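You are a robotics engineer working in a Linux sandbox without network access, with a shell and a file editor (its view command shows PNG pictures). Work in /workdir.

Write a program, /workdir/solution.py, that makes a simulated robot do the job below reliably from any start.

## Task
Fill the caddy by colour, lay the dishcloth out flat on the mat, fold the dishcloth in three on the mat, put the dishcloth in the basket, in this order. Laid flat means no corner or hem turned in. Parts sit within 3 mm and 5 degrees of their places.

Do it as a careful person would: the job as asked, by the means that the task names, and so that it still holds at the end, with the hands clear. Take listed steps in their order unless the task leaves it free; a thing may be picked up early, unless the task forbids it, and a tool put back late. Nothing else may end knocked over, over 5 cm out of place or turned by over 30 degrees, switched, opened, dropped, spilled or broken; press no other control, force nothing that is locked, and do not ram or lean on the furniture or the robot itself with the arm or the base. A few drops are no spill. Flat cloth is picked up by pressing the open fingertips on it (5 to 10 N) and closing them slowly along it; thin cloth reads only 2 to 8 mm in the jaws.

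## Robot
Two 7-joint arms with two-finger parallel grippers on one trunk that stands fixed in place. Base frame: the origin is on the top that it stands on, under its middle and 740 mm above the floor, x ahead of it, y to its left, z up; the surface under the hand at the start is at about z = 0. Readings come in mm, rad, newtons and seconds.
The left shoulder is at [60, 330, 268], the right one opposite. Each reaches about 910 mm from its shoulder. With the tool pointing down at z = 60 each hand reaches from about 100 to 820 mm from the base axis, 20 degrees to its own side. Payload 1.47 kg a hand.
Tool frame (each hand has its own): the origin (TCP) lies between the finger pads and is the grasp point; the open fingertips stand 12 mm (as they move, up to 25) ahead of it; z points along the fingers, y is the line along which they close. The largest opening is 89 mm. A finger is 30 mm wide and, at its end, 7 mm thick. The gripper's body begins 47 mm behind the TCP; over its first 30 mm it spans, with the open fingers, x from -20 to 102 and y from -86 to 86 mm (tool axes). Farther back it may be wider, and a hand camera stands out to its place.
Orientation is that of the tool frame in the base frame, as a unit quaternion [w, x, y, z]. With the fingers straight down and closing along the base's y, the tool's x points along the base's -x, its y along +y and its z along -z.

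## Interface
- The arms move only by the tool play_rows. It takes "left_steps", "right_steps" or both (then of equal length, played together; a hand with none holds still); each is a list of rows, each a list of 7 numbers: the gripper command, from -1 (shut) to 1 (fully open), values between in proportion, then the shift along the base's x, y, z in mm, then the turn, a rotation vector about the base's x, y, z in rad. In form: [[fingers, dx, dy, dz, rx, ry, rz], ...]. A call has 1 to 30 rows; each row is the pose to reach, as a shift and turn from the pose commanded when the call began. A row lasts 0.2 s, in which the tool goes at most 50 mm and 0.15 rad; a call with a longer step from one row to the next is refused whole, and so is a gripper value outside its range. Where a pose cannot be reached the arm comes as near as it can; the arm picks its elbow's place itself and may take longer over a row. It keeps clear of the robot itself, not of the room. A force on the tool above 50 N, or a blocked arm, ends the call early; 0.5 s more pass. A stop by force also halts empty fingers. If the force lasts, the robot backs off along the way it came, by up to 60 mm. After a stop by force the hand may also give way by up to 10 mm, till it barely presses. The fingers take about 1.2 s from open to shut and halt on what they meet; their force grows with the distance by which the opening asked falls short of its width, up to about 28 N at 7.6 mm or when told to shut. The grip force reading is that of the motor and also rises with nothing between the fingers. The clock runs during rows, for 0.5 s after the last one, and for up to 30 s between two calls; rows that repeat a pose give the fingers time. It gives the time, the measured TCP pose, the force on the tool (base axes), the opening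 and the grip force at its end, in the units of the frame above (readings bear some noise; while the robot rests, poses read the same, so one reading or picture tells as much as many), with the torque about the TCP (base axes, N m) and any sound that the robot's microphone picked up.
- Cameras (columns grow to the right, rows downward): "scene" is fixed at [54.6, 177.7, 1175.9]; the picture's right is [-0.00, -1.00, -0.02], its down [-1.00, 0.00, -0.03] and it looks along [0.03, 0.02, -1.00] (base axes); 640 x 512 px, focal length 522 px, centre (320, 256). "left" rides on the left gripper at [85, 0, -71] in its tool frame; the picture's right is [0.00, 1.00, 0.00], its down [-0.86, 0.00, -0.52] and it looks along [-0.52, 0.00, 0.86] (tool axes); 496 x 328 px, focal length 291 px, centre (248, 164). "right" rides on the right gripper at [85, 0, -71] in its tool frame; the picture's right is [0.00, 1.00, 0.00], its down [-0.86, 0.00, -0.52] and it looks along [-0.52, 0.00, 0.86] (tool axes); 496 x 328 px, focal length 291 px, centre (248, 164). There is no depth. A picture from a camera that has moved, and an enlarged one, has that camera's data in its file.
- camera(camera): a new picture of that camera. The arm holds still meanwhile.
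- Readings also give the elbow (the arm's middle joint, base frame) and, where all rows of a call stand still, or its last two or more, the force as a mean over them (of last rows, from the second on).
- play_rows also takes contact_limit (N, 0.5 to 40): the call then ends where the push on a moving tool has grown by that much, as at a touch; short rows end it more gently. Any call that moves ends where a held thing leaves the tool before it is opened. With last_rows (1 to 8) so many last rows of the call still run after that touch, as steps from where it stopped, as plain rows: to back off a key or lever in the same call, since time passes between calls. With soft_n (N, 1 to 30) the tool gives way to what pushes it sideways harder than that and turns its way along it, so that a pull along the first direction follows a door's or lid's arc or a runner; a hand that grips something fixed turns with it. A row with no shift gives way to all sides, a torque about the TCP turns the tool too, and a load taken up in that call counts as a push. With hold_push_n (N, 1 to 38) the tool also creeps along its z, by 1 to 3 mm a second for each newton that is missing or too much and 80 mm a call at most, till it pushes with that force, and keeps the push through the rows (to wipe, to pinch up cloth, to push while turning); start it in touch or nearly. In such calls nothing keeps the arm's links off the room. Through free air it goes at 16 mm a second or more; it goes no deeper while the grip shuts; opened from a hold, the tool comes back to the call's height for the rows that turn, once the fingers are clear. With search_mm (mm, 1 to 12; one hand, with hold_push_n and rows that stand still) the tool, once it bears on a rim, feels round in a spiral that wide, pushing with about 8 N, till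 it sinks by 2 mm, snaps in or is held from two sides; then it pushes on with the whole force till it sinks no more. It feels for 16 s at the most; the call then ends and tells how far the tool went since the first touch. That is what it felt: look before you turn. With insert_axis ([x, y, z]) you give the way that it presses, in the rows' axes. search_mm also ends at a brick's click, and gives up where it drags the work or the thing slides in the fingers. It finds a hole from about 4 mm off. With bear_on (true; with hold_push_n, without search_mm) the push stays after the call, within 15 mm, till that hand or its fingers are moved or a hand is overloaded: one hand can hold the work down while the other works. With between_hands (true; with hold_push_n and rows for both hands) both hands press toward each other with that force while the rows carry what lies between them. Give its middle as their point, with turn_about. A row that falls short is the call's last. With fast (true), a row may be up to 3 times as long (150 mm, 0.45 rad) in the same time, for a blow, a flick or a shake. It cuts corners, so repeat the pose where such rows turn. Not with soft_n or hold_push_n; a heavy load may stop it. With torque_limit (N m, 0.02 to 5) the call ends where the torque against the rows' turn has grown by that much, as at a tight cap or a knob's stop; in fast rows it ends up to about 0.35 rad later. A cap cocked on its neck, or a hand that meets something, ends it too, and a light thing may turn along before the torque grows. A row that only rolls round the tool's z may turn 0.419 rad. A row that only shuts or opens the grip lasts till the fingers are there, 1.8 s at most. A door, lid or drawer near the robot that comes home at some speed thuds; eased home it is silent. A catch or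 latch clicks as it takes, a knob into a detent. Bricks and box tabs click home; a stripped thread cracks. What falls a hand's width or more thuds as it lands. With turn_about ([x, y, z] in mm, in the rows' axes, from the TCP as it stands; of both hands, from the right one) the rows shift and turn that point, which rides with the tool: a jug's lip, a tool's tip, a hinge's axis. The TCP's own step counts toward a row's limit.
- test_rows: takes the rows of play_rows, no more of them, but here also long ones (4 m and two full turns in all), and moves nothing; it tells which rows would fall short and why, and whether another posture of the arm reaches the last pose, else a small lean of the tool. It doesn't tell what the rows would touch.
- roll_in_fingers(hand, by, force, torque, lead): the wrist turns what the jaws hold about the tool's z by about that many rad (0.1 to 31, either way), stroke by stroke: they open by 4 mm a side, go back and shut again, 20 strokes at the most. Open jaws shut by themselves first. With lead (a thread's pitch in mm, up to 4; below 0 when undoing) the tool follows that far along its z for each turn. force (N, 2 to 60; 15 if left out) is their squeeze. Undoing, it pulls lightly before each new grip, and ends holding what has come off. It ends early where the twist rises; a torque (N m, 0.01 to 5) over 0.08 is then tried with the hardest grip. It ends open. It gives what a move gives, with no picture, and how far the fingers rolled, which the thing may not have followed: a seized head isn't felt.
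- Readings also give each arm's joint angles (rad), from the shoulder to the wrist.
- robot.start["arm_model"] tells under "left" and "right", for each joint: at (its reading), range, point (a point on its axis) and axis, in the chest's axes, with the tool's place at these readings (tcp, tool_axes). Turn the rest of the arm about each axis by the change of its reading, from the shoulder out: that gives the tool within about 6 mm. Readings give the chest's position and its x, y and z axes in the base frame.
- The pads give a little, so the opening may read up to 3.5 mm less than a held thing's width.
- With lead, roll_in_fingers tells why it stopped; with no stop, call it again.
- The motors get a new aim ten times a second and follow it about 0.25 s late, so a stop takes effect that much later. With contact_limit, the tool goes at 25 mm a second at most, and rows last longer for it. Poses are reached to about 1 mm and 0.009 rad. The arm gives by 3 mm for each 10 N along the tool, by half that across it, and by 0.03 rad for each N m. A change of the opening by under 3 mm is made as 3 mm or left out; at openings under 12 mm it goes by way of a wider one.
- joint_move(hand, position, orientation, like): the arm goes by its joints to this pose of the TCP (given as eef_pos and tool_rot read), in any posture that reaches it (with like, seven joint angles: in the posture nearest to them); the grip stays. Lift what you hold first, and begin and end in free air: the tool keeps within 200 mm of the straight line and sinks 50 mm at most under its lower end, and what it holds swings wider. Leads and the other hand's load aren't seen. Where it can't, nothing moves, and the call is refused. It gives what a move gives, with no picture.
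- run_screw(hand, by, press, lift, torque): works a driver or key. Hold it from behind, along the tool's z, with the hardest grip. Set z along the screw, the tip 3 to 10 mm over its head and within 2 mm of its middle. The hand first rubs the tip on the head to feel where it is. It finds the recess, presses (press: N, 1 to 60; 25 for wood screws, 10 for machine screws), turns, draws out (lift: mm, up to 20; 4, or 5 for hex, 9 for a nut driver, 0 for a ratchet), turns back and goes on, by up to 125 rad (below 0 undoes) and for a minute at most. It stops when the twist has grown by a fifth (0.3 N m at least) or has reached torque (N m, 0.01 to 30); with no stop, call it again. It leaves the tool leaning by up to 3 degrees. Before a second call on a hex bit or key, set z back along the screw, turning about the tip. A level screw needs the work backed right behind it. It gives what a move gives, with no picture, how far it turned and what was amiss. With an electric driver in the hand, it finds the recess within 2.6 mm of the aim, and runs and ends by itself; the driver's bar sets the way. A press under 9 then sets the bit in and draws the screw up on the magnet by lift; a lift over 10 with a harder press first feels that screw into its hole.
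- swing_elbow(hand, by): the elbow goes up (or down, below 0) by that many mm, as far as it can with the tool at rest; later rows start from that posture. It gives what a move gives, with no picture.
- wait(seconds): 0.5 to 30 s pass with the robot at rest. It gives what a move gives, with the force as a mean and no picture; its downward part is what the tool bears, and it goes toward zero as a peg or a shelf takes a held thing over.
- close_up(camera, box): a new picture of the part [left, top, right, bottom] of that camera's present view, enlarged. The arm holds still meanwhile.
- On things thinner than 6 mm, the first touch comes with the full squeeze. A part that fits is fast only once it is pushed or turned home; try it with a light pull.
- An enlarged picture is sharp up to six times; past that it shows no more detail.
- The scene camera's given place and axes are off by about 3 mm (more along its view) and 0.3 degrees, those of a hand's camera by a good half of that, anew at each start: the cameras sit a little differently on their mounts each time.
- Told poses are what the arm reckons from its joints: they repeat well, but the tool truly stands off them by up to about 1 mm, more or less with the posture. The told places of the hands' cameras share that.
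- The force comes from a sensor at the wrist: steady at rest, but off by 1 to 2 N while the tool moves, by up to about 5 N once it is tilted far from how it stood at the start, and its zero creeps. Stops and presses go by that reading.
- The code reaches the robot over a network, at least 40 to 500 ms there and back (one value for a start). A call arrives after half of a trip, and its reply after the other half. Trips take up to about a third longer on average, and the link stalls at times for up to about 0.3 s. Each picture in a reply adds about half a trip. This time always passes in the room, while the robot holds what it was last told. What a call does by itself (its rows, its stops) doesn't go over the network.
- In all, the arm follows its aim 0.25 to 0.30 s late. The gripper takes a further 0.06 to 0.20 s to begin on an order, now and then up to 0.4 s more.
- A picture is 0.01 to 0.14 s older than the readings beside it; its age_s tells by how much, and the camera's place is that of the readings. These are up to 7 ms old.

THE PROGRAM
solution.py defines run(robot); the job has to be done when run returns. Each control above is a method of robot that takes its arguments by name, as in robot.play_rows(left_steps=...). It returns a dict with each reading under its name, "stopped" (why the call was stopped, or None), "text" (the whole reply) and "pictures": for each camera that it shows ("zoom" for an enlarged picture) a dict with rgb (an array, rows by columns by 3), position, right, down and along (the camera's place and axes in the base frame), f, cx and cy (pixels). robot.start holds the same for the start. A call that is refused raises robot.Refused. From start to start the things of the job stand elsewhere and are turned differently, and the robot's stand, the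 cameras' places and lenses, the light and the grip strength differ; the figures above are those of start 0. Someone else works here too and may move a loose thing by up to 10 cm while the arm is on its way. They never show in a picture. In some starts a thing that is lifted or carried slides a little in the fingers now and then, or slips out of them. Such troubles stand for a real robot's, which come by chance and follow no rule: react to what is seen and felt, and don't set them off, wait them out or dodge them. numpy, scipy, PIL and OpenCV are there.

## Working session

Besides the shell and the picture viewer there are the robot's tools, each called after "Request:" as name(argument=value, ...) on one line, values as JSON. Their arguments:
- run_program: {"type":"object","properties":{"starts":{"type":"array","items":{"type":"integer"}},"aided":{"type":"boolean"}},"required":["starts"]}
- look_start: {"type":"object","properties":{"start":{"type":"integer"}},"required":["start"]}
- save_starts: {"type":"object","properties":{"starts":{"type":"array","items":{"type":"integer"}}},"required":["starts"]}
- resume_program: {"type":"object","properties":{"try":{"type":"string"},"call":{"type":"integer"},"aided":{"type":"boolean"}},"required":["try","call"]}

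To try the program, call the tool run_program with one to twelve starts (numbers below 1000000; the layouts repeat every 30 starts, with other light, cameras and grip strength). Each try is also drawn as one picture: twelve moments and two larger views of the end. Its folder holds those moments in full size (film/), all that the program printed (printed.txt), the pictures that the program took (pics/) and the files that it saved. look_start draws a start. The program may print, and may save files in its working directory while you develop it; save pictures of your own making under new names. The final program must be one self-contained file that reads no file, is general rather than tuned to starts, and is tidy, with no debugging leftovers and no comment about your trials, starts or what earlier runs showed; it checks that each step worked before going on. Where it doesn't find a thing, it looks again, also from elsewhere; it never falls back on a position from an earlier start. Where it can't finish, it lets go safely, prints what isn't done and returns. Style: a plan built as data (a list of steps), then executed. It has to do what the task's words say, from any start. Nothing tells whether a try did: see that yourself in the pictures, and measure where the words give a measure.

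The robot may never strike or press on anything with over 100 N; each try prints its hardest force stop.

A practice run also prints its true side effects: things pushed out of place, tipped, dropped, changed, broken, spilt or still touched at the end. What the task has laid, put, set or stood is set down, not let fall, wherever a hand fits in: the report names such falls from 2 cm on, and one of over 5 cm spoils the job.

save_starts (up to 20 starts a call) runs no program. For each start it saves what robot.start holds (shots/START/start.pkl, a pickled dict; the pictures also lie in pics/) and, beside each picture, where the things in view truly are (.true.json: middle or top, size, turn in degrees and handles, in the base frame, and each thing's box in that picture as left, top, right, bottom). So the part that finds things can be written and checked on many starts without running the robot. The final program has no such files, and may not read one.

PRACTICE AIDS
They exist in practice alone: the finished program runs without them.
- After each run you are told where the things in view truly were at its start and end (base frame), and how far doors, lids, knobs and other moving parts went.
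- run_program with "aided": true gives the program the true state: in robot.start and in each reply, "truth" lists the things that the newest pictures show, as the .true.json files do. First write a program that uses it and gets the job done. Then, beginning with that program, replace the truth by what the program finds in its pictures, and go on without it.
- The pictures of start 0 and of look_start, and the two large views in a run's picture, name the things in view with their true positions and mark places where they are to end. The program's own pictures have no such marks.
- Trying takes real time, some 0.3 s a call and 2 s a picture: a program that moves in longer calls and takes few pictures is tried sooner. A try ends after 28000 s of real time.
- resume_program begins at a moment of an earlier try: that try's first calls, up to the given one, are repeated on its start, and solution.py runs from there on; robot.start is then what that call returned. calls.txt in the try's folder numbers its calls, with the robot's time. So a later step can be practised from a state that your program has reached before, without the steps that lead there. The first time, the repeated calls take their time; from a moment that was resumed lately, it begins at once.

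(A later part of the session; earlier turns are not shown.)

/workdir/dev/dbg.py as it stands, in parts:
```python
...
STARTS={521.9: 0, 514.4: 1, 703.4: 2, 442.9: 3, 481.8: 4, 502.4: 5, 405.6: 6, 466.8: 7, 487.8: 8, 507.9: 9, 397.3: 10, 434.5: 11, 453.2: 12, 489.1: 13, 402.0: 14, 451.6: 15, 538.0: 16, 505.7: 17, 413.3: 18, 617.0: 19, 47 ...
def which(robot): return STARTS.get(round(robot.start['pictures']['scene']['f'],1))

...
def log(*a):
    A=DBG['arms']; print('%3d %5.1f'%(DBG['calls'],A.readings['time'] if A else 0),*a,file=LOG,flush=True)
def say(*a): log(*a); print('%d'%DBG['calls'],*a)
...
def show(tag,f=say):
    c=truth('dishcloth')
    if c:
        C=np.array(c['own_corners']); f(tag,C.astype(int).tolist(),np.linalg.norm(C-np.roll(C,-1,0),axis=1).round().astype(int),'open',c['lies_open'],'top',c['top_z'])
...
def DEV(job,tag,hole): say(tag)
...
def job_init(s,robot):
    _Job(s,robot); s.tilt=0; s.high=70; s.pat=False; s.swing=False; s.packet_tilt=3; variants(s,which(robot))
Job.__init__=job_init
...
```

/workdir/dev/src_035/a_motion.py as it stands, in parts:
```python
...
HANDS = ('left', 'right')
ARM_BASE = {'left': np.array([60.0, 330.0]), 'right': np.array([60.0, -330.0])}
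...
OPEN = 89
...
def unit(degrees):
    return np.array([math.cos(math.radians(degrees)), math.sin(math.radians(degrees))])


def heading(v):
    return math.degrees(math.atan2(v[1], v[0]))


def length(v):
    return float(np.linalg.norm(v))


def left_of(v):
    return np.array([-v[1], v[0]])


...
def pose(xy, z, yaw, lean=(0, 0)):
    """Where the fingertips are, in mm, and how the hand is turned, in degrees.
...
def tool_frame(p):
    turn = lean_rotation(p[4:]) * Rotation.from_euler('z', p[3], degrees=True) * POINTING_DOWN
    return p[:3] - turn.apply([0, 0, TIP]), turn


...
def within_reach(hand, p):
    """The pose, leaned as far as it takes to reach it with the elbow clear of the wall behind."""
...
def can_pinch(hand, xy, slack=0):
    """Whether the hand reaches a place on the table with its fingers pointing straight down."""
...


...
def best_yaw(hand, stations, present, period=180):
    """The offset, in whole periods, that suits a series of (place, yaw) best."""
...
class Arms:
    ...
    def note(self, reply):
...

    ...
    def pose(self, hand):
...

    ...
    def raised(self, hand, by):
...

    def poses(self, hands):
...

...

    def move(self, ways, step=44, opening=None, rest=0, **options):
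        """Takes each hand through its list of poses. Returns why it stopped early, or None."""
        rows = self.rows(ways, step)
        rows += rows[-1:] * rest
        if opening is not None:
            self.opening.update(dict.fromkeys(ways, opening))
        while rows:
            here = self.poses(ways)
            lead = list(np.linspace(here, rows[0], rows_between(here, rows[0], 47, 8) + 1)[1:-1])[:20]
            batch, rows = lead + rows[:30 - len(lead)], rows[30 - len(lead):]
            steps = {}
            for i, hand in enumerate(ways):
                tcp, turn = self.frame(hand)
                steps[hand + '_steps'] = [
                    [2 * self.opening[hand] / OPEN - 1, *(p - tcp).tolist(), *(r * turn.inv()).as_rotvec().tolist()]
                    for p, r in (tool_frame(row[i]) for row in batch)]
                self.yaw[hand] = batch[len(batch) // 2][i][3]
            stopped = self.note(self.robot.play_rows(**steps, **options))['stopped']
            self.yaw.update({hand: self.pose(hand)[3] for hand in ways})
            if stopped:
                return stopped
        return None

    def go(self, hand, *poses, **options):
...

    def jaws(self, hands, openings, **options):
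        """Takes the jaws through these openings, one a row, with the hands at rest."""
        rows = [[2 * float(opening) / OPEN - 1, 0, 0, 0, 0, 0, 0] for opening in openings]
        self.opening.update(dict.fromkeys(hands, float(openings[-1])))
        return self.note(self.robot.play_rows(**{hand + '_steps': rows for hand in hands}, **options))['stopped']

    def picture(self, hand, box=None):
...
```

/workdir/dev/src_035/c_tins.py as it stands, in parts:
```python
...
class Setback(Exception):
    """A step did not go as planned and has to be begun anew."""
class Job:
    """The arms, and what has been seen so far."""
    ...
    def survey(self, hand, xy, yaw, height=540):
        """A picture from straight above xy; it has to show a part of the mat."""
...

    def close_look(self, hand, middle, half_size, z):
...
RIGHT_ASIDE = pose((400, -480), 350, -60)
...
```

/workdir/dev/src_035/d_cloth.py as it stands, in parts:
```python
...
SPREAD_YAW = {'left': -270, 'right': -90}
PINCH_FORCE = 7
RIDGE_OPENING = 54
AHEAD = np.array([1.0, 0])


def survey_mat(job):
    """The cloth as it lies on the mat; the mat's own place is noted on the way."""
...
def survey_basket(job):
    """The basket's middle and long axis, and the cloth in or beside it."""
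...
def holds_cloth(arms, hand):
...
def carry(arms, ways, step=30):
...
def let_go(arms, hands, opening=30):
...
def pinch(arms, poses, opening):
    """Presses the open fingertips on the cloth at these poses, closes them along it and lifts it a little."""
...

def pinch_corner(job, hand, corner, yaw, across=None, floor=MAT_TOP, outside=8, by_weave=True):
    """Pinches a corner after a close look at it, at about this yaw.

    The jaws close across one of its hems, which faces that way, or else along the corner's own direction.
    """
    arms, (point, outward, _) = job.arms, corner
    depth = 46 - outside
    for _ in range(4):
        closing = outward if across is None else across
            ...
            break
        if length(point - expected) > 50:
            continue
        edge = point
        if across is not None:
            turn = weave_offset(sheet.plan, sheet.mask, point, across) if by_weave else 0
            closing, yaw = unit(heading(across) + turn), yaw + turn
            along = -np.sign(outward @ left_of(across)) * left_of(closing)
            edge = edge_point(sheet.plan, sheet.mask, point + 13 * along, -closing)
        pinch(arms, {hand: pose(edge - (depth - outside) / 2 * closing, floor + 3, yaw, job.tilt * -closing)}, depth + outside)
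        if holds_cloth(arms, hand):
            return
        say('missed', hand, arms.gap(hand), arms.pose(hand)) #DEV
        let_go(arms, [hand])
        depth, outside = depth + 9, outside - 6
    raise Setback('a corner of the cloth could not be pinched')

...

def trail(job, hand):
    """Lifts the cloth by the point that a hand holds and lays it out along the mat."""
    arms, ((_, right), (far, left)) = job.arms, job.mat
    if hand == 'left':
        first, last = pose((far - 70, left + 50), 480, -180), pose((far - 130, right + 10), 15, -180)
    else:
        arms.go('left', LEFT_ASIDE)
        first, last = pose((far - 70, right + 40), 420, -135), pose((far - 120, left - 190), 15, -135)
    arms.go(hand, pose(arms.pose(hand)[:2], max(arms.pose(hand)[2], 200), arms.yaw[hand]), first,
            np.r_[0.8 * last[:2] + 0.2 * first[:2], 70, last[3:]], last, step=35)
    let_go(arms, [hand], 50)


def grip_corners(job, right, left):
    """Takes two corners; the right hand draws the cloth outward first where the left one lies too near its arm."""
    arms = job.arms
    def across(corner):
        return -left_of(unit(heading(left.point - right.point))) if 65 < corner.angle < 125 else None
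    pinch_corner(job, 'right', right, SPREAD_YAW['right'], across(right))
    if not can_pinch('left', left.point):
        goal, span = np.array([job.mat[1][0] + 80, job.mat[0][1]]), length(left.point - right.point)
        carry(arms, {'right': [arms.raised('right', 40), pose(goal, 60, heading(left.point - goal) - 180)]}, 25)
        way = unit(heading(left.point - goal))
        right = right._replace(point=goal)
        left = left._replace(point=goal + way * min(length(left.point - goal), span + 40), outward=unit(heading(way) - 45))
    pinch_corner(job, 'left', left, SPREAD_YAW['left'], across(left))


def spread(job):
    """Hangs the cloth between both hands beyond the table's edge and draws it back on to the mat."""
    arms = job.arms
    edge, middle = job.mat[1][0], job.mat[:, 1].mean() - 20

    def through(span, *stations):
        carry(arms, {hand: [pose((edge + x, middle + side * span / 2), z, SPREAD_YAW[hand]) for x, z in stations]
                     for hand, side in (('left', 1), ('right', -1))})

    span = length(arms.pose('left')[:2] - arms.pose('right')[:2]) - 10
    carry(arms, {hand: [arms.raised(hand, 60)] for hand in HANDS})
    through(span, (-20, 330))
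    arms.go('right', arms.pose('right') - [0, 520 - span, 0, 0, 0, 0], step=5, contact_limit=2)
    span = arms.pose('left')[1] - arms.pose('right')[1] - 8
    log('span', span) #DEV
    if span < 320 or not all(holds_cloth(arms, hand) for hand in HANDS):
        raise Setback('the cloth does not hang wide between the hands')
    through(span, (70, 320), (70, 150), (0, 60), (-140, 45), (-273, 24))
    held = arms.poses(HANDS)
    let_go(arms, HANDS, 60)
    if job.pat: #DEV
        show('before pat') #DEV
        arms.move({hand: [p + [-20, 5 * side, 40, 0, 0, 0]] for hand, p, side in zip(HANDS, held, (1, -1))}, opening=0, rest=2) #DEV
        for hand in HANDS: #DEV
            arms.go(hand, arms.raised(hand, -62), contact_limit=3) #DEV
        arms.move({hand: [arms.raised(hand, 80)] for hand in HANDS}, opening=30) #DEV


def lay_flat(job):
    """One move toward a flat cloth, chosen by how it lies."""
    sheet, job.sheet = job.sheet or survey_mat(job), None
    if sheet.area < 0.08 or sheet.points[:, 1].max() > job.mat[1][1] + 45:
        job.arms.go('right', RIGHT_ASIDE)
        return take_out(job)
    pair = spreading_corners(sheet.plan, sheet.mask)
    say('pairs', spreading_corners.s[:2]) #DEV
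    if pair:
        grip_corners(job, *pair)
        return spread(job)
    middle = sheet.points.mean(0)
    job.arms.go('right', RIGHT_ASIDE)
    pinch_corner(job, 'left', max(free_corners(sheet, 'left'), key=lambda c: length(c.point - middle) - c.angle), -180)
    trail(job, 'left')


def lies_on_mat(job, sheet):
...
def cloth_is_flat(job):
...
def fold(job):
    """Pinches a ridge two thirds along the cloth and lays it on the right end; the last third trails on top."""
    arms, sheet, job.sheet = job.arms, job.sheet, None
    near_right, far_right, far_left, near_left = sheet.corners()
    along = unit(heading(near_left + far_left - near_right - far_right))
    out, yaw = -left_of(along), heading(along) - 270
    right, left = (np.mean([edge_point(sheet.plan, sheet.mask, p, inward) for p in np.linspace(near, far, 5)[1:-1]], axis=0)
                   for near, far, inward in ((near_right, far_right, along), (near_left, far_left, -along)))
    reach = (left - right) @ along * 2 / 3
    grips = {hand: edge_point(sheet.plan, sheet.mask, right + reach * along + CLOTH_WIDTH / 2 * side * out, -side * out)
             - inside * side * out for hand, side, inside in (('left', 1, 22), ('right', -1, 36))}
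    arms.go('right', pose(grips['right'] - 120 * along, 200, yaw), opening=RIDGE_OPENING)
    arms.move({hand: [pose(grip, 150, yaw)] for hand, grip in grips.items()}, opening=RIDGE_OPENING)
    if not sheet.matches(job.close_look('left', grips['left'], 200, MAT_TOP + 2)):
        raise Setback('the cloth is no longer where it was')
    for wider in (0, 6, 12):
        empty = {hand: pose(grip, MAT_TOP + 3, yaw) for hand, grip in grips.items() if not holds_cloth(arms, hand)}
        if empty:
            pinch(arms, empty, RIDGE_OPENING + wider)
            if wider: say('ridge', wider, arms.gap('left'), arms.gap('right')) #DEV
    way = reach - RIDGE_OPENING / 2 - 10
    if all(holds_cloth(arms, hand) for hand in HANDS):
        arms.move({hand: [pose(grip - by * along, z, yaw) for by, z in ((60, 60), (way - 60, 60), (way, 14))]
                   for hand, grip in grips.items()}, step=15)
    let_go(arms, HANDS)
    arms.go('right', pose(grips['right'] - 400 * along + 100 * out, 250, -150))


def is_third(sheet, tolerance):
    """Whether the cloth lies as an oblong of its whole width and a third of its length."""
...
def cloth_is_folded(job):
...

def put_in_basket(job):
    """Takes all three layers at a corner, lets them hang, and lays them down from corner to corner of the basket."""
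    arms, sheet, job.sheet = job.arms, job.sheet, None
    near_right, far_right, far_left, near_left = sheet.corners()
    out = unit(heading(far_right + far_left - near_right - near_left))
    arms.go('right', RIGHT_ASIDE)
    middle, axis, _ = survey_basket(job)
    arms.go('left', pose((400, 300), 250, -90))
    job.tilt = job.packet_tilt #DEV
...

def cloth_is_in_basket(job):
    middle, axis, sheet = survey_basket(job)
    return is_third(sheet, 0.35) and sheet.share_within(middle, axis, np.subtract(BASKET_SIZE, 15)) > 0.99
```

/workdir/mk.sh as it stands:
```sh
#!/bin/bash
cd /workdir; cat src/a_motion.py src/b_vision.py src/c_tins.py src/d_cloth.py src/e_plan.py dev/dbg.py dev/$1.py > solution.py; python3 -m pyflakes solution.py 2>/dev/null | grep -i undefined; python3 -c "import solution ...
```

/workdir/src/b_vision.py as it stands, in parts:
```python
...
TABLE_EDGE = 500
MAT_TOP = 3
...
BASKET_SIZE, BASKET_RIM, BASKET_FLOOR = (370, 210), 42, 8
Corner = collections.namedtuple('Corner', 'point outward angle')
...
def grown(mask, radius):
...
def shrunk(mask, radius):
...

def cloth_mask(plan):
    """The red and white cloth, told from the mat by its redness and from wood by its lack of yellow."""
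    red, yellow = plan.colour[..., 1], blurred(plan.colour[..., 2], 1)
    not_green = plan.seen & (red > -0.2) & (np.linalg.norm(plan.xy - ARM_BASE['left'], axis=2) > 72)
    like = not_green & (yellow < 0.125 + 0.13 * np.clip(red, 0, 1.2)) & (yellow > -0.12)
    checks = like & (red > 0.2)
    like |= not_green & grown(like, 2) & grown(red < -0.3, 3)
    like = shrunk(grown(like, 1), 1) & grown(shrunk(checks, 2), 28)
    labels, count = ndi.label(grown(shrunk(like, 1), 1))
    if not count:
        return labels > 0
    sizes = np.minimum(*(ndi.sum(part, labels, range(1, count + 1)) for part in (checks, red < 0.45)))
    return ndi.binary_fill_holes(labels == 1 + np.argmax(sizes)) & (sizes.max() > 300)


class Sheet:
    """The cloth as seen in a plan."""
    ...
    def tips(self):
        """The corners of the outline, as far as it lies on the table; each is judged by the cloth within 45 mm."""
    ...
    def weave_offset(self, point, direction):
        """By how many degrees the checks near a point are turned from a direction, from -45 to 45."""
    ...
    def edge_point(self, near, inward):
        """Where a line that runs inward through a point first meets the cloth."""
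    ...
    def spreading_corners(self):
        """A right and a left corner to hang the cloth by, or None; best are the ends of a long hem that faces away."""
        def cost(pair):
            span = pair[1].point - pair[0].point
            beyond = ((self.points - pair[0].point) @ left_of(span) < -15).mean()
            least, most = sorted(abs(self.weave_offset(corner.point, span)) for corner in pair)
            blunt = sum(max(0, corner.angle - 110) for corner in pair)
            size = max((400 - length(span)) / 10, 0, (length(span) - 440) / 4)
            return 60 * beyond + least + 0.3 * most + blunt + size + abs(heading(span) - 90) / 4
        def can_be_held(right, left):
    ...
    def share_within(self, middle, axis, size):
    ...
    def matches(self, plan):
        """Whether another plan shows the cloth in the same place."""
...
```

View /workdir/dev/t.png

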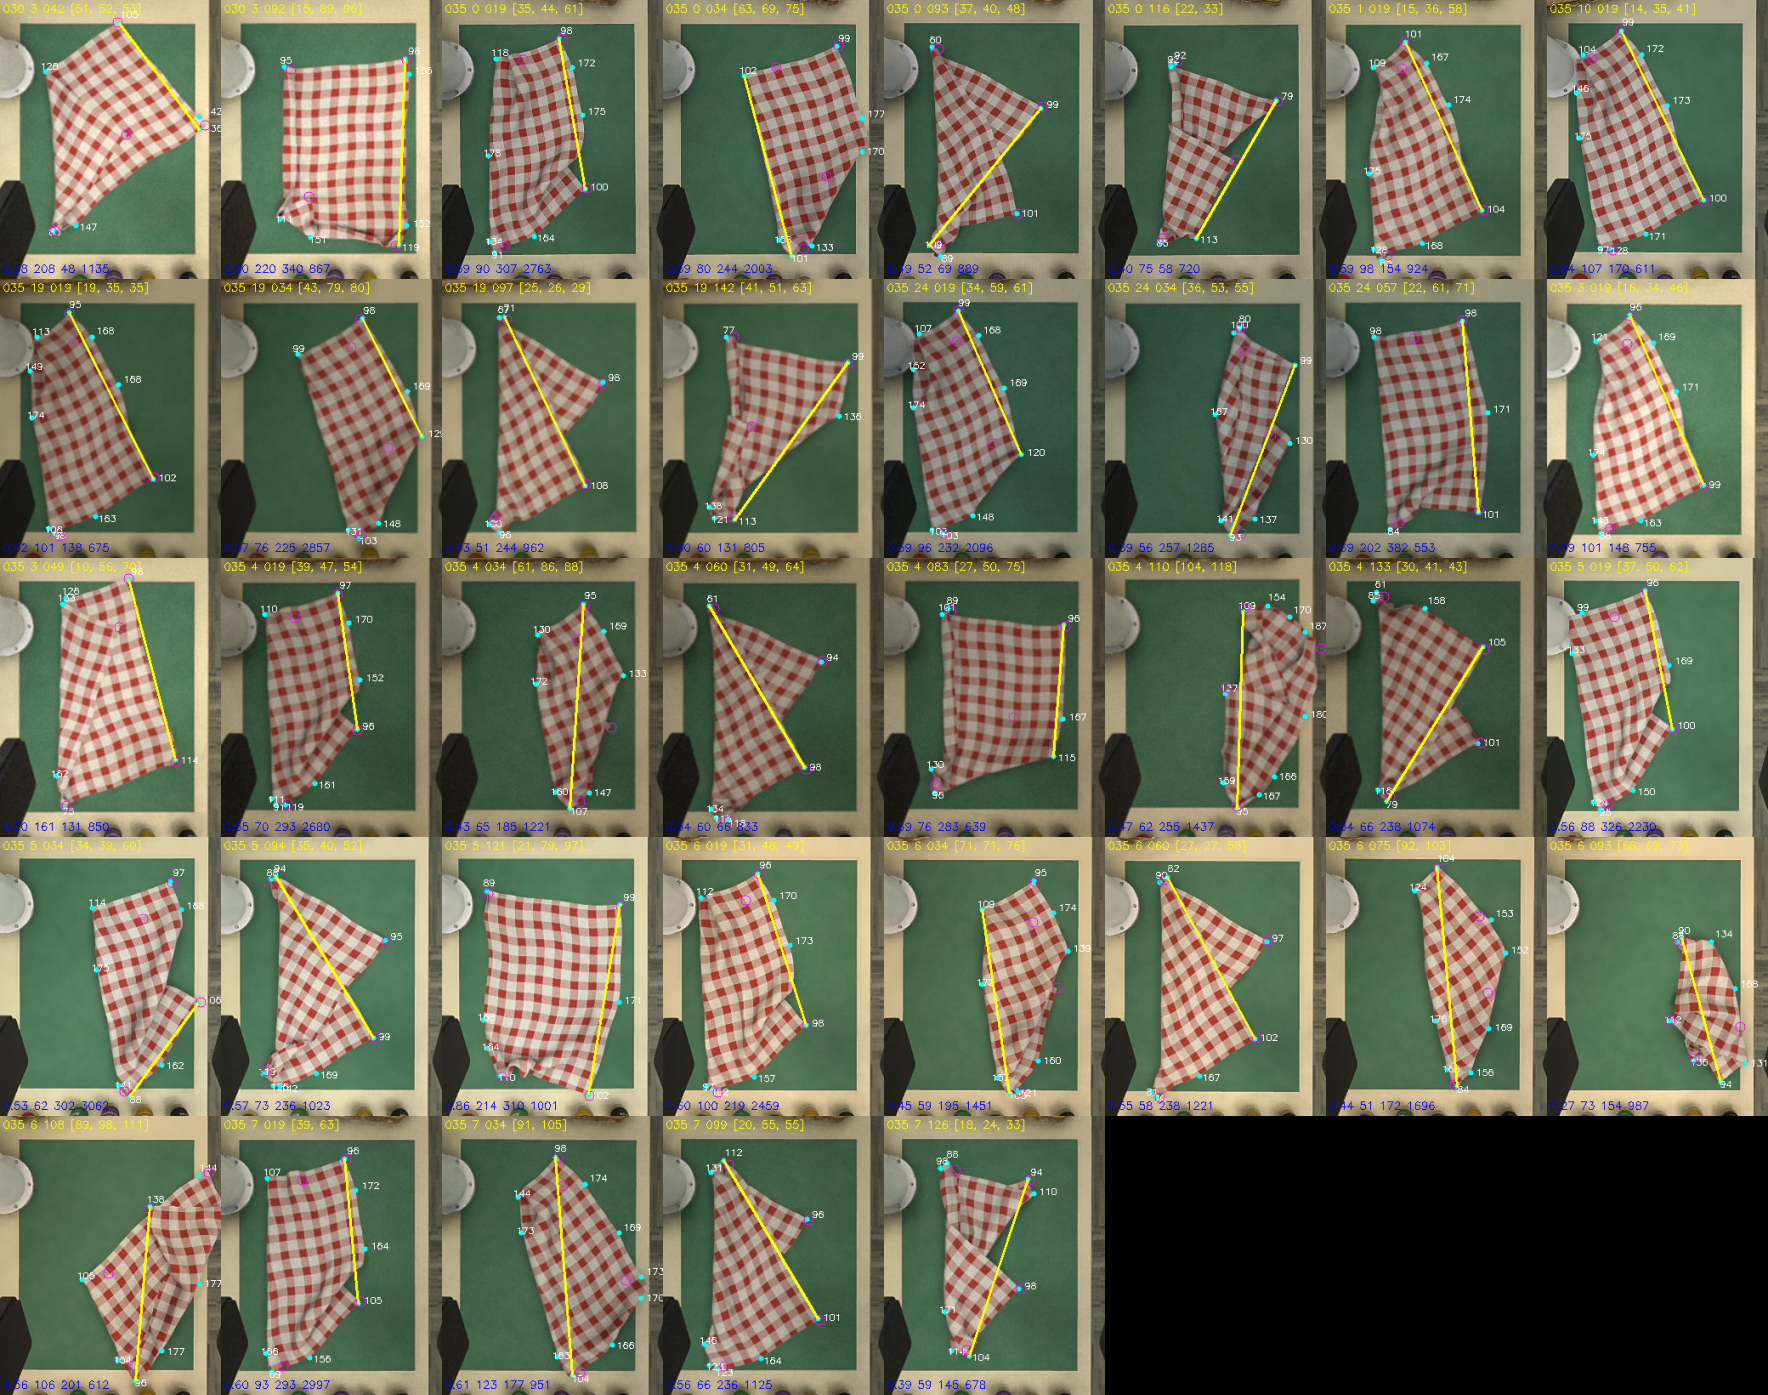

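```bash
cd /workdir; for s in 1 2 3 10 22; do echo "== $s"; grep -h "pairs\|corner \|pic .*pinch_corner" runs/035_start$s/log.txt | sed -n '3,16p' | cut -c1-150 | awk '$1<50'; done; python3 dev/tile.py 4 0.8 runs/035_start3/0[23]*pinch_corner_l.png runs/035_start10/0[23]*pinch_corner_l.png runs/035_start22/0[23]*pinch_corner_l.png
```

```text
== 1
 19  53.9 pairs [(15, array([385.,  28.]), array([218., 391.]))]
 21  56.5 pic 021_pinch_corner_r [[211, 334, 5], [182, -70, 7], [389, 28, 4], [217, 392, 4]] [405 229 403  58] open 0.59 top 48.0
 21  56.5 corner [385.  28.] [389.  29.]
 29  74.3 pic 029_pinch_corner_l [[238, 292, 4], [308, -105, 1], [553, -77, 59], [362, 282, 4]] [403 253 410 124] open 0.66 top 74.0
 29  74.3 corner [290.1 290.4] [362. 281.]
 31  76.0 pic 031_pinch_corner_l [[238, 292, 4], [308, -105, 1], [553, -77, 59], [362, 282, 4]] [403 253 410 124] open 0.66 top 74.0
 31  76.0 corner [362. 281.] [363. 280.]
== 2
 19  49.9 pairs [(16, array([391.,  30.]), array([243., 406.]))]
 21  53.5 pic 021_pinch_corner_r [[228, 354, 4], [190, -53, 4], [393, 30, 4], [244, 408, 4]] [409 219 406  56] open 0.65 top 35.0
 21  53.5 corner [391.  30.] [392.  30.]
 29  71.7 pic 029_pinch_corner_l [[226, 275, 4], [300, -110, 4], [551, -76, 60], [387, 284, 4]] [392 259 400 161] open 0.65 top 78.0
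 29  71.7 corner [304.9 309.2] [353. 264.]
 31  73.4 pic 031_pinch_corner_l [[226, 275, 4], [300, -110, 4], [551, -76, 60], [387, 284, 4]] [392 259 400 161] open 0.65 top 78.0
 31  73.4 corner [353. 264.] [388. 282.]
== 3
 19  52.1 pairs [(21, array([391.,  38.]), array([229., 405.]))]
 21  54.6 pic 021_pinch_corner_r [[223, 343, 8], [189, -55, 4], [391, 36, 4], [228, 404, 6]] [399 222 402  61] open 0.59 top 43.0
 21  54.6 corner [391.  38.] [391.  39.]
 29  76.5 pic 029_pinch_corner_l [[253, 287, 4], [305, -99, 1], [556, -76, 61], [369, 277, 6]] [389 259 403 116] open 0.64 top 75.0
 29  76.5 corner [300.2 300. ] [372. 276.]
 31  78.1 pic 031_pinch_corner_l [[253, 287, 4], [305, -99, 1], [556, -76, 61], [369, 277, 6]] [389 259 403 116] open 0.64 top 75.0
 31  78.1 corner [372. 276.] [371. 276.]
 49 123.3 pairs [(5, array([431.,  44.]), array([328., 434.])), (88, array([191., -61.]), array([328., 434.]))]
== 10
 19  54.3 pairs [(17, array([385.,  48.]), array([208., 413.]))]
 21  57.8 pic 021_pinch_corner_r [[145, 351, 6], [188, -62, 4], [386, 45, 4], [206, 414, 4]] [415 225 411  88] open 0.67 top 42.0
 21  57.8 corner [385.  48.] [385.  46.]
 29  75.7 pic 029_pinch_corner_l [[172, 227, 4], [302, -110, 1], [555, -76, 60], [378, 292, 4]] [361 262 412 216] open 0.71 top 74.0
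 29  75.7 corner [288.3 299.6] [321. 257.]
 31  77.2 pic 031_pinch_corner_l [[172, 227, 4], [302, -110, 1], [554, -76, 60], [378, 292, 4]] [361 261 412 216] open 0.71 top 74.0
 31  77.2 corner [321. 257.] [378. 292.]
 33  78.8 pic 033_pinch_corner_l [[172, 227, 4], [302, -110, 1], [555, -75, 60], [378, 292, 4]] [361 262 411 216] open 0.71 top 74.0
 33  78.8 corner [378. 292.] [378. 292.]
== 22
 19  49.2 pairs [(17, array([376.,  53.]), array([212., 419.]))]
 21  52.4 pic 021_pinch_corner_r [[173, 351, 4], [189, -53, 4], [378, 52, 4], [211, 417, 4]] [404 216 401  76] open 0.7 top 23.0
 21  52.4 corner [376.  53.] [378.  52.]
 29  69.6 pic 029_pinch_corner_l [[252, 278, 4], [304, -103, 1], [553, -73, 59], [371, 293, 4]] [385 257 412 120] open 0.67 top 71.0
 29  69.6 corner [295.1 298.8] [371. 293.]
 31  71.1 pic 031_pinch_corner_l [[252, 278, 4], [304, -103, 1], [553, -73, 59], [371, 294, 4]] [385 257 413 120] open 0.67 top 71.0
 31  71.1 corner [371. 293.] [372. 293.]
```

View /workdir/dev/t.png

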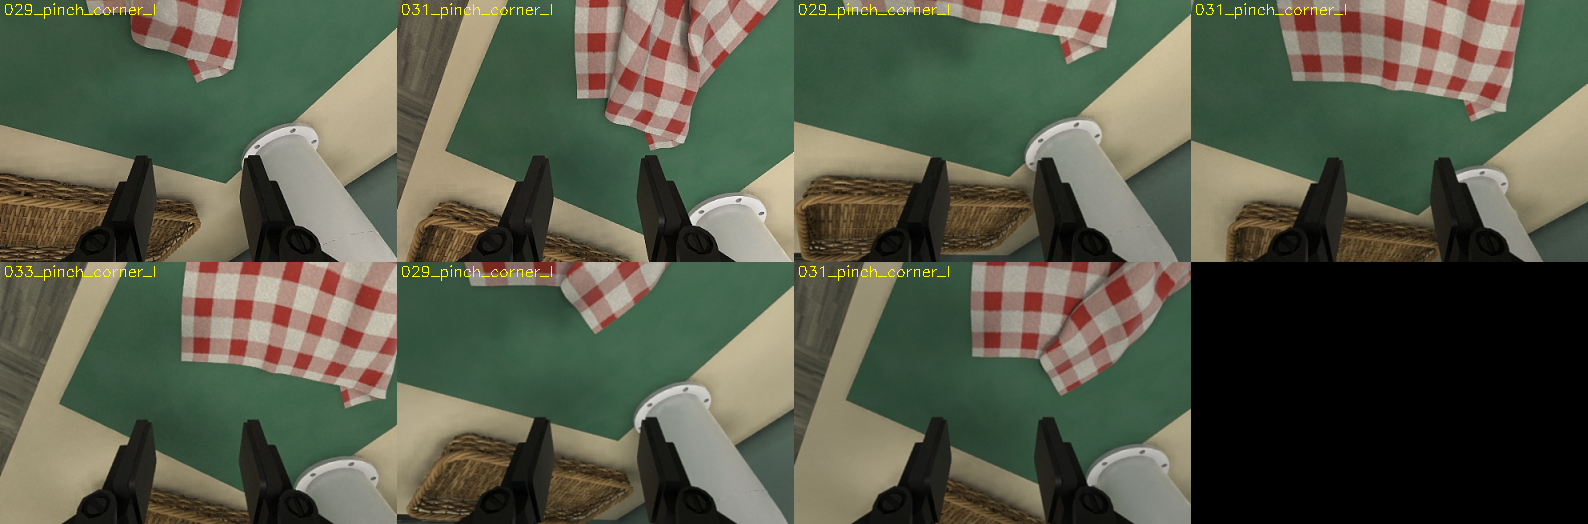

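```bash
cd /workdir; python3 - <<'E'
import json,glob
for s in (0,3,5,19):
    for f in glob.glob('shots/%d/**/*scene.true.json'%s,recursive=True):
        for t in json.load(open(f)) if isinstance(json.load(open(f)),list) else json.load(open(f)).get('things',[]):
            if t['name']=='mat': print(s,t)
E
python3 - <<'E'
s=open('/workdir/src/a_motion.py').read()
s=s.replace('''    def move(self, ways, step=44, opening=None, rest=0, **options):
        """Takes each hand through its list of poses. Returns why it stopped early, or None."""
        rows = self.rows(ways, step)
        rows += rows[-1:] * rest
        if opening is not None:
            self.opening.update(dict.fromkeys(ways, opening))
''','''    def move(self, ways, step=44, opening=None, shutting=False, rest=0, **options):
        """Takes each hand through its list of poses. Returns why it stopped early, or None.

        The jaws go to their opening at once, or shut evenly on the way.
        """
        rows = self.rows(ways, step)
        shares = np.linspace(1, 0, len(rows) + 1)[1:] if shutting else []
        rows += rows[-1:] * rest
        start = dict(self.opening)
        if shutting or opening is not None:
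            self.opening.update(dict.fromkeys(ways, opening or 0))
''').replace('''                steps[hand + '_steps'] = [
                    [2 * self.opening[hand] / OPEN - 1, *(p - tcp).tolist(), *(r * turn.inv()).as_rotvec().tolist()]
                    for p, r in (tool_frame(row[i]) for row in batch)]
''','''                openings = itertools.chain(np.multiply(shares, start[hand]).tolist(), itertools.repeat(self.opening[hand]))
                steps[hand + '_steps'] = [
                    [2 * gap / OPEN - 1, *(p - tcp).tolist(), *(r * turn.inv()).as_rotvec().tolist()]
                    for gap, (p, r) in zip(openings, (tool_frame(row[i]) for row in batch))]
''').replace('''    def jaws(self''','''    def swing(self, hand, goal):
        """Takes the left or right arm to a pose by its joints, so that its elbow points straight back from the hand."""
        tcp, turn = tool_frame(within_reach(hand, goal))
        bearing = math.radians(heading(goal[:2] - ARM_BASE[hand]))
        posture = [-bearing if hand == 'left' else bearing, -0.6, 0, 2, 0, 1.7, math.radians(goal[3] + 180) - bearing]
        self.yaw[hand] = goal[3]
        return self.note(self.robot.joint_move(hand=hand, position=tcp.tolist(), orientation=np.roll(turn.as_quat(), 1).tolist(),
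                                               like=posture))['stopped']

    def jaws(self''')
open('/workdir/src/a_motion.py','w').write(s)

s=open('/workdir/src/b_vision.py').read()
s=s.replace('return 60 * beyond','return 90 * beyond')
s=s.replace('''def cloth_mask(plan):''','''def find_table_edge(plan):
    """The x at which the table gives way to the darker floor; plan at the table's top."""
    bare = shrunk(plan.seen, 3) & ~grown(cloth_mask(plan), 8) & (abs(plan.xy[..., 0] - TABLE_EDGE) < 20)
    darkening = -np.gradient(plan.colour[..., 0], axis=0) * bare
    return plan.origin[0] + np.argmax(darkening.sum(1))


def cloth_mask(plan):''')
open('/workdir/src/b_vision.py','w').write(s)

s=open('/workdir/src/d_cloth.py').read()
a=s.index('def pinch_corner'); b=s.index('def trail(')
s=s[:a]+'''def pinch_corner(job, hand, corner, yaw, turn=0, floor=MAT_TOP, outside=8, by_weave=True):
    """Pinches a corner after a close look at it, at about this yaw.

    The jaws close along the corner's own direction, or across the hem that is turned from it by 45 degrees.
    """
    arms, (point, outward, _) = job.arms, corner
    depth = 46 - outside
    for _ in range(5):
        closing = unit(heading(outward) + turn)
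        yaw = heading(closing) + 90 + best_yaw(hand, [(point, heading(closing) + 90)], yaw)
        arms.go(hand, pose(point - 25 * outward, 150, yaw), opening=depth + outside)
        sheet = Sheet(job.close_look(hand, point, 130, floor + 2))
        if not len(sheet.on_table):
            break
        expected, point = point, sheet.on_table[np.argmax(sheet.on_table @ outward)]
        log('corner', expected, point) #DEV
        if not can_pinch(hand, point, 15):
            break
        if length(point - expected) > 50:
            continue
        edge = point
        if turn:
            offset = sheet.weave_offset(point, closing) if by_weave else 0
            closing, yaw = unit(heading(closing) + offset), yaw + offset
            edge = sheet.edge_point(point + 13 * np.sign(turn) * left_of(closing), -closing)
        pinch(arms, {hand: pose(edge - (depth - outside) / 2 * closing, floor + 3, yaw)}, depth + outside)
        if holds_cloth(arms, hand):
            return
        say('missed', hand, arms.gap(hand), arms.pose(hand)) #DEV
        let_go(arms, [hand])
        depth, outside = depth + 9, outside - 6
    raise Setback('a corner of the cloth could not be pinched')


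def take_out(job):
    """Draws the cloth out of the basket by a corner and along the mat."""
    arms = job.arms
    middle, axis, sheet = survey_basket(job)
    if sheet.area < 0.05:
        raise Setback('the cloth is not in sight')
    if sheet.share_within(middle, axis, BASKET_SIZE) > 0.97:
        outward = unit(heading(axis) - 45)
        corner = Corner(sheet.points[np.argmax(sheet.points @ outward)], outward, 90)
        pinch_corner(job, 'left', corner, heading(axis), -45, BASKET_FLOOR, 4, by_weave=False)
    else:
        corner = min(free_corners(sheet, 'left'), key=lambda corner: corner.point[1] + corner.angle)
        pinch_corner(job, 'left', corner, -40)
    start, goal = arms.pose('left'), job.mat[0] + [97, 6]
    way = unit(heading(goal - start[:2]))
    carry(arms, {'left': [pose(start[:2], 115, start[3]), pose(0.58 * start[:2] + 0.42 * goal, 100, start[3] / 2 - 40),
                          pose(goal - 60 * way, 45, -80), pose(goal, 8, -80)]}, 35)
    let_go(arms, ['left'])


def free_corners(sheet, hand):
    corners = [tip for tip in sheet.tips() if can_pinch(hand, tip.point)]
    if not corners:
        raise Setback('no corner of the cloth is within reach')
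    return corners


'''+s[b:]
a=s.index('def grip_corners'); b=s.index('def spread(')
s=s[:a]+'''def grip_corners(job, right, left):
    """Takes two corners; the right hand draws the cloth outward first where the left one lies too near its arm."""
    arms = job.arms
    is_square = lambda corner: 80 < corner.angle < 130
    pinch_corner(job, 'right', right, SPREAD_YAW['right'], 45 * is_square(right))
    if not can_pinch('left', left.point):
        goal, span = np.array([job.mat[1][0] + 80, job.mat[0][1]]), length(left.point - right.point)
        carry(arms, {'right': [arms.raised('right', 40), pose(goal, 60, heading(left.point - goal) - 180)]}, 25)
        way = heading(left.point - goal) - 8
        left = left._replace(point=goal + min(span + 50, 400) * unit(way), outward=unit(way - 45))
    pinch_corner(job, 'left', left, SPREAD_YAW['left'], -45 * is_square(left))


'''+s[b:]
s=s.replace("if span < 320 or not all(holds_cloth(arms, hand) for hand in HANDS):\n        raise Setback('the cloth does not hang wide between the hands')\n    ","")
a=s.index("    held = arms.poses(HANDS)"); b=s.index('def lay_flat')
s=s[:a]+"    let_go(arms, HANDS, 60)\n\n\n"+s[b:]
s=s.replace("pair = spreading_corners(sheet.plan, sheet.mask)\n    say('pairs', spreading_corners.s[:2]) #DEV","pair = sheet.spreading_corners()\n    log('pairs', sheet.costs[:3]) #DEV")
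s=s.replace("edge_point(sheet.plan, sheet.mask, ","sheet.edge_point(")
s=s.replace("reach = (left - right) @ along * 2 / 3","reach = (left - right) @ along * 2 / 3 + BARE_HEM / 3")
s=s.replace("way = reach - RIDGE_OPENING / 2 - 10","way = reach - RIDGE_OPENING / 2 - 8 - BARE_HEM")
s=s.replace("RIDGE_OPENING = 54\n","RIDGE_OPENING = 54\nBARE_HEM = 15                 # of the lowest layer, left uncovered by the fold\nOVERHANG = 32                 # of the folded cloth beyond the table's edge\n")
s=s.replace('''    sheet = job.sheet or survey_mat(job)
    return is_third(sheet, 0.14) and lies_on_mat(job, sheet)
''','''    return is_third(job.sheet or survey_mat(job), 0.16)
''')
a=s.index('def put_in_basket'); b=s.index('def cloth_is_in_basket')
s=s[:a]+'''def far_end(sheet):
    """The middle of the folded cloth's far end, and the way that it faces."""
    near_right, far_right, far_left, near_left = sheet.corners()
    return (far_right + far_left) / 2, unit(heading(far_right + far_left - near_right - near_left))


def slide_to_edge(job):
    """Presses on the lowest layer's bare hem and draws the folded cloth along till its end overhangs the table."""
    arms, sheet, job.sheet = job.arms, job.sheet, None
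    end, out = far_end(sheet)
    yaw, left = heading(out) - 180, left_of(out)
    hem = sheet.edge_point(sheet.corners()[1] - 45 * out, left)
    arms.go('right', pose(hem, 150, yaw), opening=50)
    plan = job.close_look('right', hem, 150, MAT_TOP + 1)
    if not sheet.matches(plan):
        raise Setback('the cloth is no longer where it was')
    hem = Sheet(plan).edge_point(hem, left)
    arms.go('right', pose(hem, 50, yaw, 3 * left), opening=0, rest=3)
    arms.go('right', pose(hem, MAT_TOP + 8, yaw, 3 * left), contact_limit=4)
    arms.jaws(['right'], [0] * 4, hold_push_n=4)
    arms.picture('right') #DEV
    way = (TABLE_EDGE + OVERHANG - end[0]) * np.array([1, -0.3])
    arms.go('right', arms.pose('right') + np.r_[way, 0, 0, 0, 0], step=6, hold_push_n=4)
    arms.picture('right') #DEV
    arms.go('right', arms.raised('right', 80))


def scoop(job, sheet):
    """Takes the overhanging end by its faces: one finger goes under it and lifts it, the other closes on it."""
    arms = job.arms
    end, out = far_end(sheet)
    yaw, lean = heading(out) - 90, 32
    arms.go('left', pose(end - 30 * out, 150, yaw), opening=OPEN)
    plan = job.close_look('left', end, 150, 0)
    if not sheet.matches(plan):
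        raise Setback('the cloth is no longer where it was')
    edge = end + (find_table_edge(plan) - end[0] + 15 * abs(out[1])) / out[0] * out
    say('edge', edge, end, heading(out)) #DEV

    def lower_finger_at(beyond, z, opening=OPEN):
        inward, up = opening / 2 * unit(lean)
        return pose(edge + (beyond - inward) * out, z + up, yaw, -lean * out)

    arms.go('left', lower_finger_at(60, 50), lower_finger_at(50, 10))
    blocked = arms.go('left', lower_finger_at(45, -32), lower_finger_at(16, -32), lower_finger_at(6, -10),
                      lower_finger_at(4, 8), lower_finger_at(-4, 12), contact_limit=5)
    arms.picture('left') #DEV
    if not blocked:
        arms.go('left', lower_finger_at(-4, 12, 0), step=5, shutting=True, rest=4)
    arms.picture('left'); say('scooped', arms.gap('left')) #DEV
    if not holds_cloth(arms, 'left'):
        arms.jaws(['left'], [OPEN])
        arms.go('left', lower_finger_at(60, 10), lower_finger_at(60, 100))
        raise Setback('the end of the folded cloth was not caught')
    return edge, out


def put_in_basket(job):
    """Lifts the folded cloth by one end and lays it down along the basket's floor."""
    arms = job.arms
    if far_end(job.sheet)[0][0] < TABLE_EDGE + OVERHANG - 10:
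        slide_to_edge(job)
        if not cloth_is_folded(job):
            raise Setback('the fold came apart')
    sheet, job.sheet = job.sheet, None
    arms.go('right', RIGHT_ASIDE)
    middle, axis, _ = survey_basket(job)
    arms.go('left', pose((450, 350), 250, -90))
    edge, out = scoop(job, sheet)
    carry(arms, {'left': [pose(edge - 20 * out, 100, arms.yaw['left']), pose(edge - 170 * out, 380, arms.yaw['left'])]}, 25)
    arms.picture('left'); show('hang') #DEV
    yaw = heading(axis) - 90
    if arms.swing('left', pose(middle - 140 * axis, 380, yaw)):
        raise Setback('the way to the basket was blocked')
    log('swung', arms.readings['left_joint angles']) #DEV
    arms.picture('left'); show('over') #DEV
    carry(arms, {'left': [pose(middle + x * axis, z, yaw, -lean * axis)
                          for x, z, lean in ((-150, 310, 0), (-135, 285, 0), (95, 45, 20), (127, 22, 25))]}, 15)
    arms.picture('left'); show('laid') #DEV
    arms.jaws(['left'], [20, 20])
    arms.go('left', pose(middle + 160 * axis, 90, yaw, -25 * axis), pose(middle + 160 * axis, 200, yaw))


'''+s[b:]
open('/workdir/src/d_cloth.py','w').write(s)
d=open('/workdir/dev/dbg.py').read()
d=d.replace("s.tilt=0; s.high=70; s.pat=False; s.swing=False; s.packet_tilt=3; ","")
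open('/workdir/dev/dbg.py','w').write(d)
E
cat > dev/x6.py <<'E'
@guarded
def run(robot):
    job=Job(robot); job.mat=np.array([[93,-66],[466,426.]]); DBG['laid']=True
    job.cast['left']=job.cast['right']=np.zeros(2)
    job.survey('left',(330,250),-140)
    survey_mat(job); say('flat',cloth_is_flat(job)); fold(job); say('folded',cloth_is_folded(job)); put_in_basket(job); say('in',cloth_is_in_basket(job))
E
./mk.sh x6; sed -n '/^def spread/,/^def lies_on/p' src/d_cloth.py; tail -3 runs/030_start0/calls.txt
```

```text
0 {'name': 'mat', 'top': [280.0, 180.0, 3.0], 'size': [500.0, 380.0], 'yaw': 90.0}
3 {'name': 'mat', 'top': [280.0, 180.0, 3.0], 'size': [500.0, 380.0], 'yaw': 90.0}
5 {'name': 'mat', 'top': [280.0, 180.0, 3.0], 'size': [500.0, 380.0], 'yaw': 90.0}
19 {'name': 'mat', 'top': [280.0, 180.0, 3.0], 'size': [500.0, 380.0], 'yaw': 90.0}
def spread(job):
    """Hangs the cloth between both hands beyond the table's edge and draws it back on to the mat."""
    arms = job.arms
    edge, middle = job.mat[1][0], job.mat[:, 1].mean() - 20

    def through(span, *stations):
        carry(arms, {hand: [pose((edge + x, middle + side * span / 2), z, SPREAD_YAW[hand]) for x, z in stations]
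                     for hand, side in (('left', 1), ('right', -1))})

    span = length(arms.pose('left')[:2] - arms.pose('right')[:2]) - 10
    carry(arms, {hand: [arms.raised(hand, 60)] for hand in HANDS})
    through(span, (-20, 330))
    arms.go('right', arms.pose('right') - [0, 520 - span, 0, 0, 0, 0], step=5, contact_limit=2)
    span = arms.pose('left')[1] - arms.pose('right')[1] - 8
    log('span', span) #DEV
    through(span, (70, 320), (70, 150), (0, 60), (-140, 45), (-273, 24))
    let_go(arms, HANDS, 60)


def lay_flat(job):
    """One move toward a flat cloth, chosen by how it lies."""
    sheet, job.sheet = job.sheet or survey_mat(job), None
    if sheet.area < 0.08 or sheet.points[:, 1].max() > job.mat[1][1] + 45:
        job.arms.go('right', RIGHT_ASIDE)
        return take_out(job)
    pair = sheet.spreading_corners()
    log('pairs', sheet.costs[:3]) #DEV
    if pair:
        grip_corners(job, *pair)
        return spread(job)
    middle = sheet.points.mean(0)
    job.arms.go('right', RIGHT_ASIDE)
    pinch_corner(job, 'left', max(free_corners(sheet, 'left'), key=lambda c: length(c.point - middle) - c.angle), -180)
    trail(job, 'left')


def lies_on_mat(job, sheet):
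87 205.9 s play_rows
88 208.7 s play_rows
89 208.8 s camera
```

```bash
cd /workdir; sed -i 's/yaw, 3 \* left)/yaw, -3 * left)/' src/d_cloth.py; cat > dev/x6.py <<'E'
@guarded
def run(robot):
    job=Job(robot); job.mat=np.array([[93,-66],[466,426.]]); survey_basket(job)
    survey_mat(job); say('flat',cloth_is_flat(job)); fold(job); say('folded',cloth_is_folded(job)); put_in_basket(job); say('in',cloth_is_in_basket(job))
E
./mk.sh x6
```

```text
(no output)
```

Request:
resume_program(try="030_start2", call=45, aided=true)

```text
start 2: the program ran to its end; ended at 109 s after 0 calls; force stops 0; side effects: none; picture: runs/036_start2/film.png
truly, at the start (base frame, mm): mint tin middle [222.0, -125.0, 36.0], turned 125.0 degrees; assam tin middle [437.0, -134.0, 36.0], turned 47.0 degrees; rooibos tin middle [99.0, -135.0, 36.0], turned 158.0 degrees; camomile tin middle [365.0, -145.0, 36.0], turned 90.0 degrees; jasmine tin middle [291.0, -129.0, 36.0], turned 105.0 degrees; dishcloth middle [264.0, 593.0, 23.0], its own corners [[139.0, 510.0, 9.0], [384.0, 547.0, 13.0], [388.0, 680.0, 9.0], [137.0, 658.0, 9.0]], 32% lying open; cloth basket top [237.0, 595.0, 8.0], turned 92.0 degrees; basket middle [237.0, 595.0, 21.0], turned 92.0 degrees; tea caddy middle [295.0, -225.0, 14.0], turned 90.0 degrees
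truly, at the end (base frame, mm): mint tin middle [222.0, -125.0, 36.0], turned 125.0 degrees; assam tin middle [437.0, -134.0, 36.0], turned 47.0 degrees; rooibos tin middle [99.0, -135.0, 36.0], turned 158.0 degrees; camomile tin middle [365.0, -145.0, 36.0], turned 90.0 degrees; jasmine tin middle [291.0, -129.0, 36.0], turned 105.0 degrees; dishcloth middle [305.0, 178.0, 4.0], its own corners [[446.0, 402.0, 4.0], [454.0, -19.0, 4.0], [177.0, -35.0, 19.0], [158.0, 376.0, 15.0]], 100% lying open; mat top [280.0, 180.0, 3.0], turned 90.0 degrees; cloth basket top [237.0, 595.0, 8.0], turned 92.0 degrees; basket middle [237.0, 595.0, 21.0], turned 92.0 degrees
EXC KeyError('scene') [('run', 1248), ('job_init', 1243), ('which', 1162)]
```

```bash
cd /workdir; sed -i "s/^def which(robot): return /def which(robot): return 'scene' in robot.start['pictures'] and /" dev/dbg.py; ./mk.sh x6
```

```text
(no output)
```

Request:
resume_program(try="030_start2", call=45, aided=true)

```text
start 2: the program ran to its end; ended at 218 s after 45 calls; force stops 0; side effects: none; picture: runs/037_start2/film.png
truly, at the start (base frame, mm): mint tin middle [222.0, -125.0, 36.0], turned 125.0 degrees; assam tin middle [437.0, -134.0, 36.0], turned 47.0 degrees; rooibos tin middle [99.0, -135.0, 36.0], turned 158.0 degrees; camomile tin middle [365.0, -145.0, 36.0], turned 90.0 degrees; jasmine tin middle [291.0, -129.0, 36.0], turned 105.0 degrees; dishcloth middle [264.0, 593.0, 23.0], its own corners [[139.0, 510.0, 9.0], [384.0, 547.0, 13.0], [388.0, 680.0, 9.0], [137.0, 658.0, 9.0]], 32% lying open; cloth basket top [237.0, 595.0, 8.0], turned 92.0 degrees; basket middle [237.0, 595.0, 21.0], turned 92.0 degrees; tea caddy middle [295.0, -225.0, 14.0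], turned 90.0 degrees
truly, at the end (base frame, mm): mint tin middle [222.0, -125.0, 36.0], turned 125.0 degrees; assam tin middle [437.0, -134.0, 36.0], turned 47.0 degrees; rooibos tin middle [99.0, -135.0, 36.0], turned 158.0 degrees; camomile tin middle [365.0, -145.0, 36.0], turned 90.0 degrees; jasmine tin middle [291.0, -129.0, 36.0], turned 105.0 degrees; dishcloth middle [317.0, 64.0, 7.0], its own corners [[463.0, 146.0, 4.0], [470.0, 7.0, 4.0], [179.0, -22.0, 7.0], [179.0, 124.0, 34.0]], 38% lying open; cloth basket top [237.0, 595.0, 8.0], turned 92.0 degrees; tea caddy middle [295.0, -225.0, 14.0], turned 90.0 degrees
5 ([287, 296, 300, 407, 413, 418, 622], 0.97) [[446, 402, 4], [454, -19, 4], [177, -35, 19], [158, 376, 15]] [421 278 411 289] open 1.0 top 19.0
5 flat True
20 ([301, 305, 305, 139, 148, 153, 695], 0.35) [[461, 147, 4], [458, 7, 4], [169, -18, 8], [175, 128, 34]] [140 290 148 288] open 0.37 top 34.0
20 folded True
32 ([302, 304, 307, 142, 147, 153, 722], 0.35) [[463, 146, 4], [470, 7, 4], [179, -22, 7], [179, 124, 34]] [139 292 148 286] open 0.38 top 34.0
38 edge [501.5  80.6] [462.   76.5] 5.865971141726531
43 scooped 0.0
EXC Setback('the end of the folded cloth was not caught') [('run', 1249), ('put_in_basket', 1085), ('scoop', 1070)]
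```

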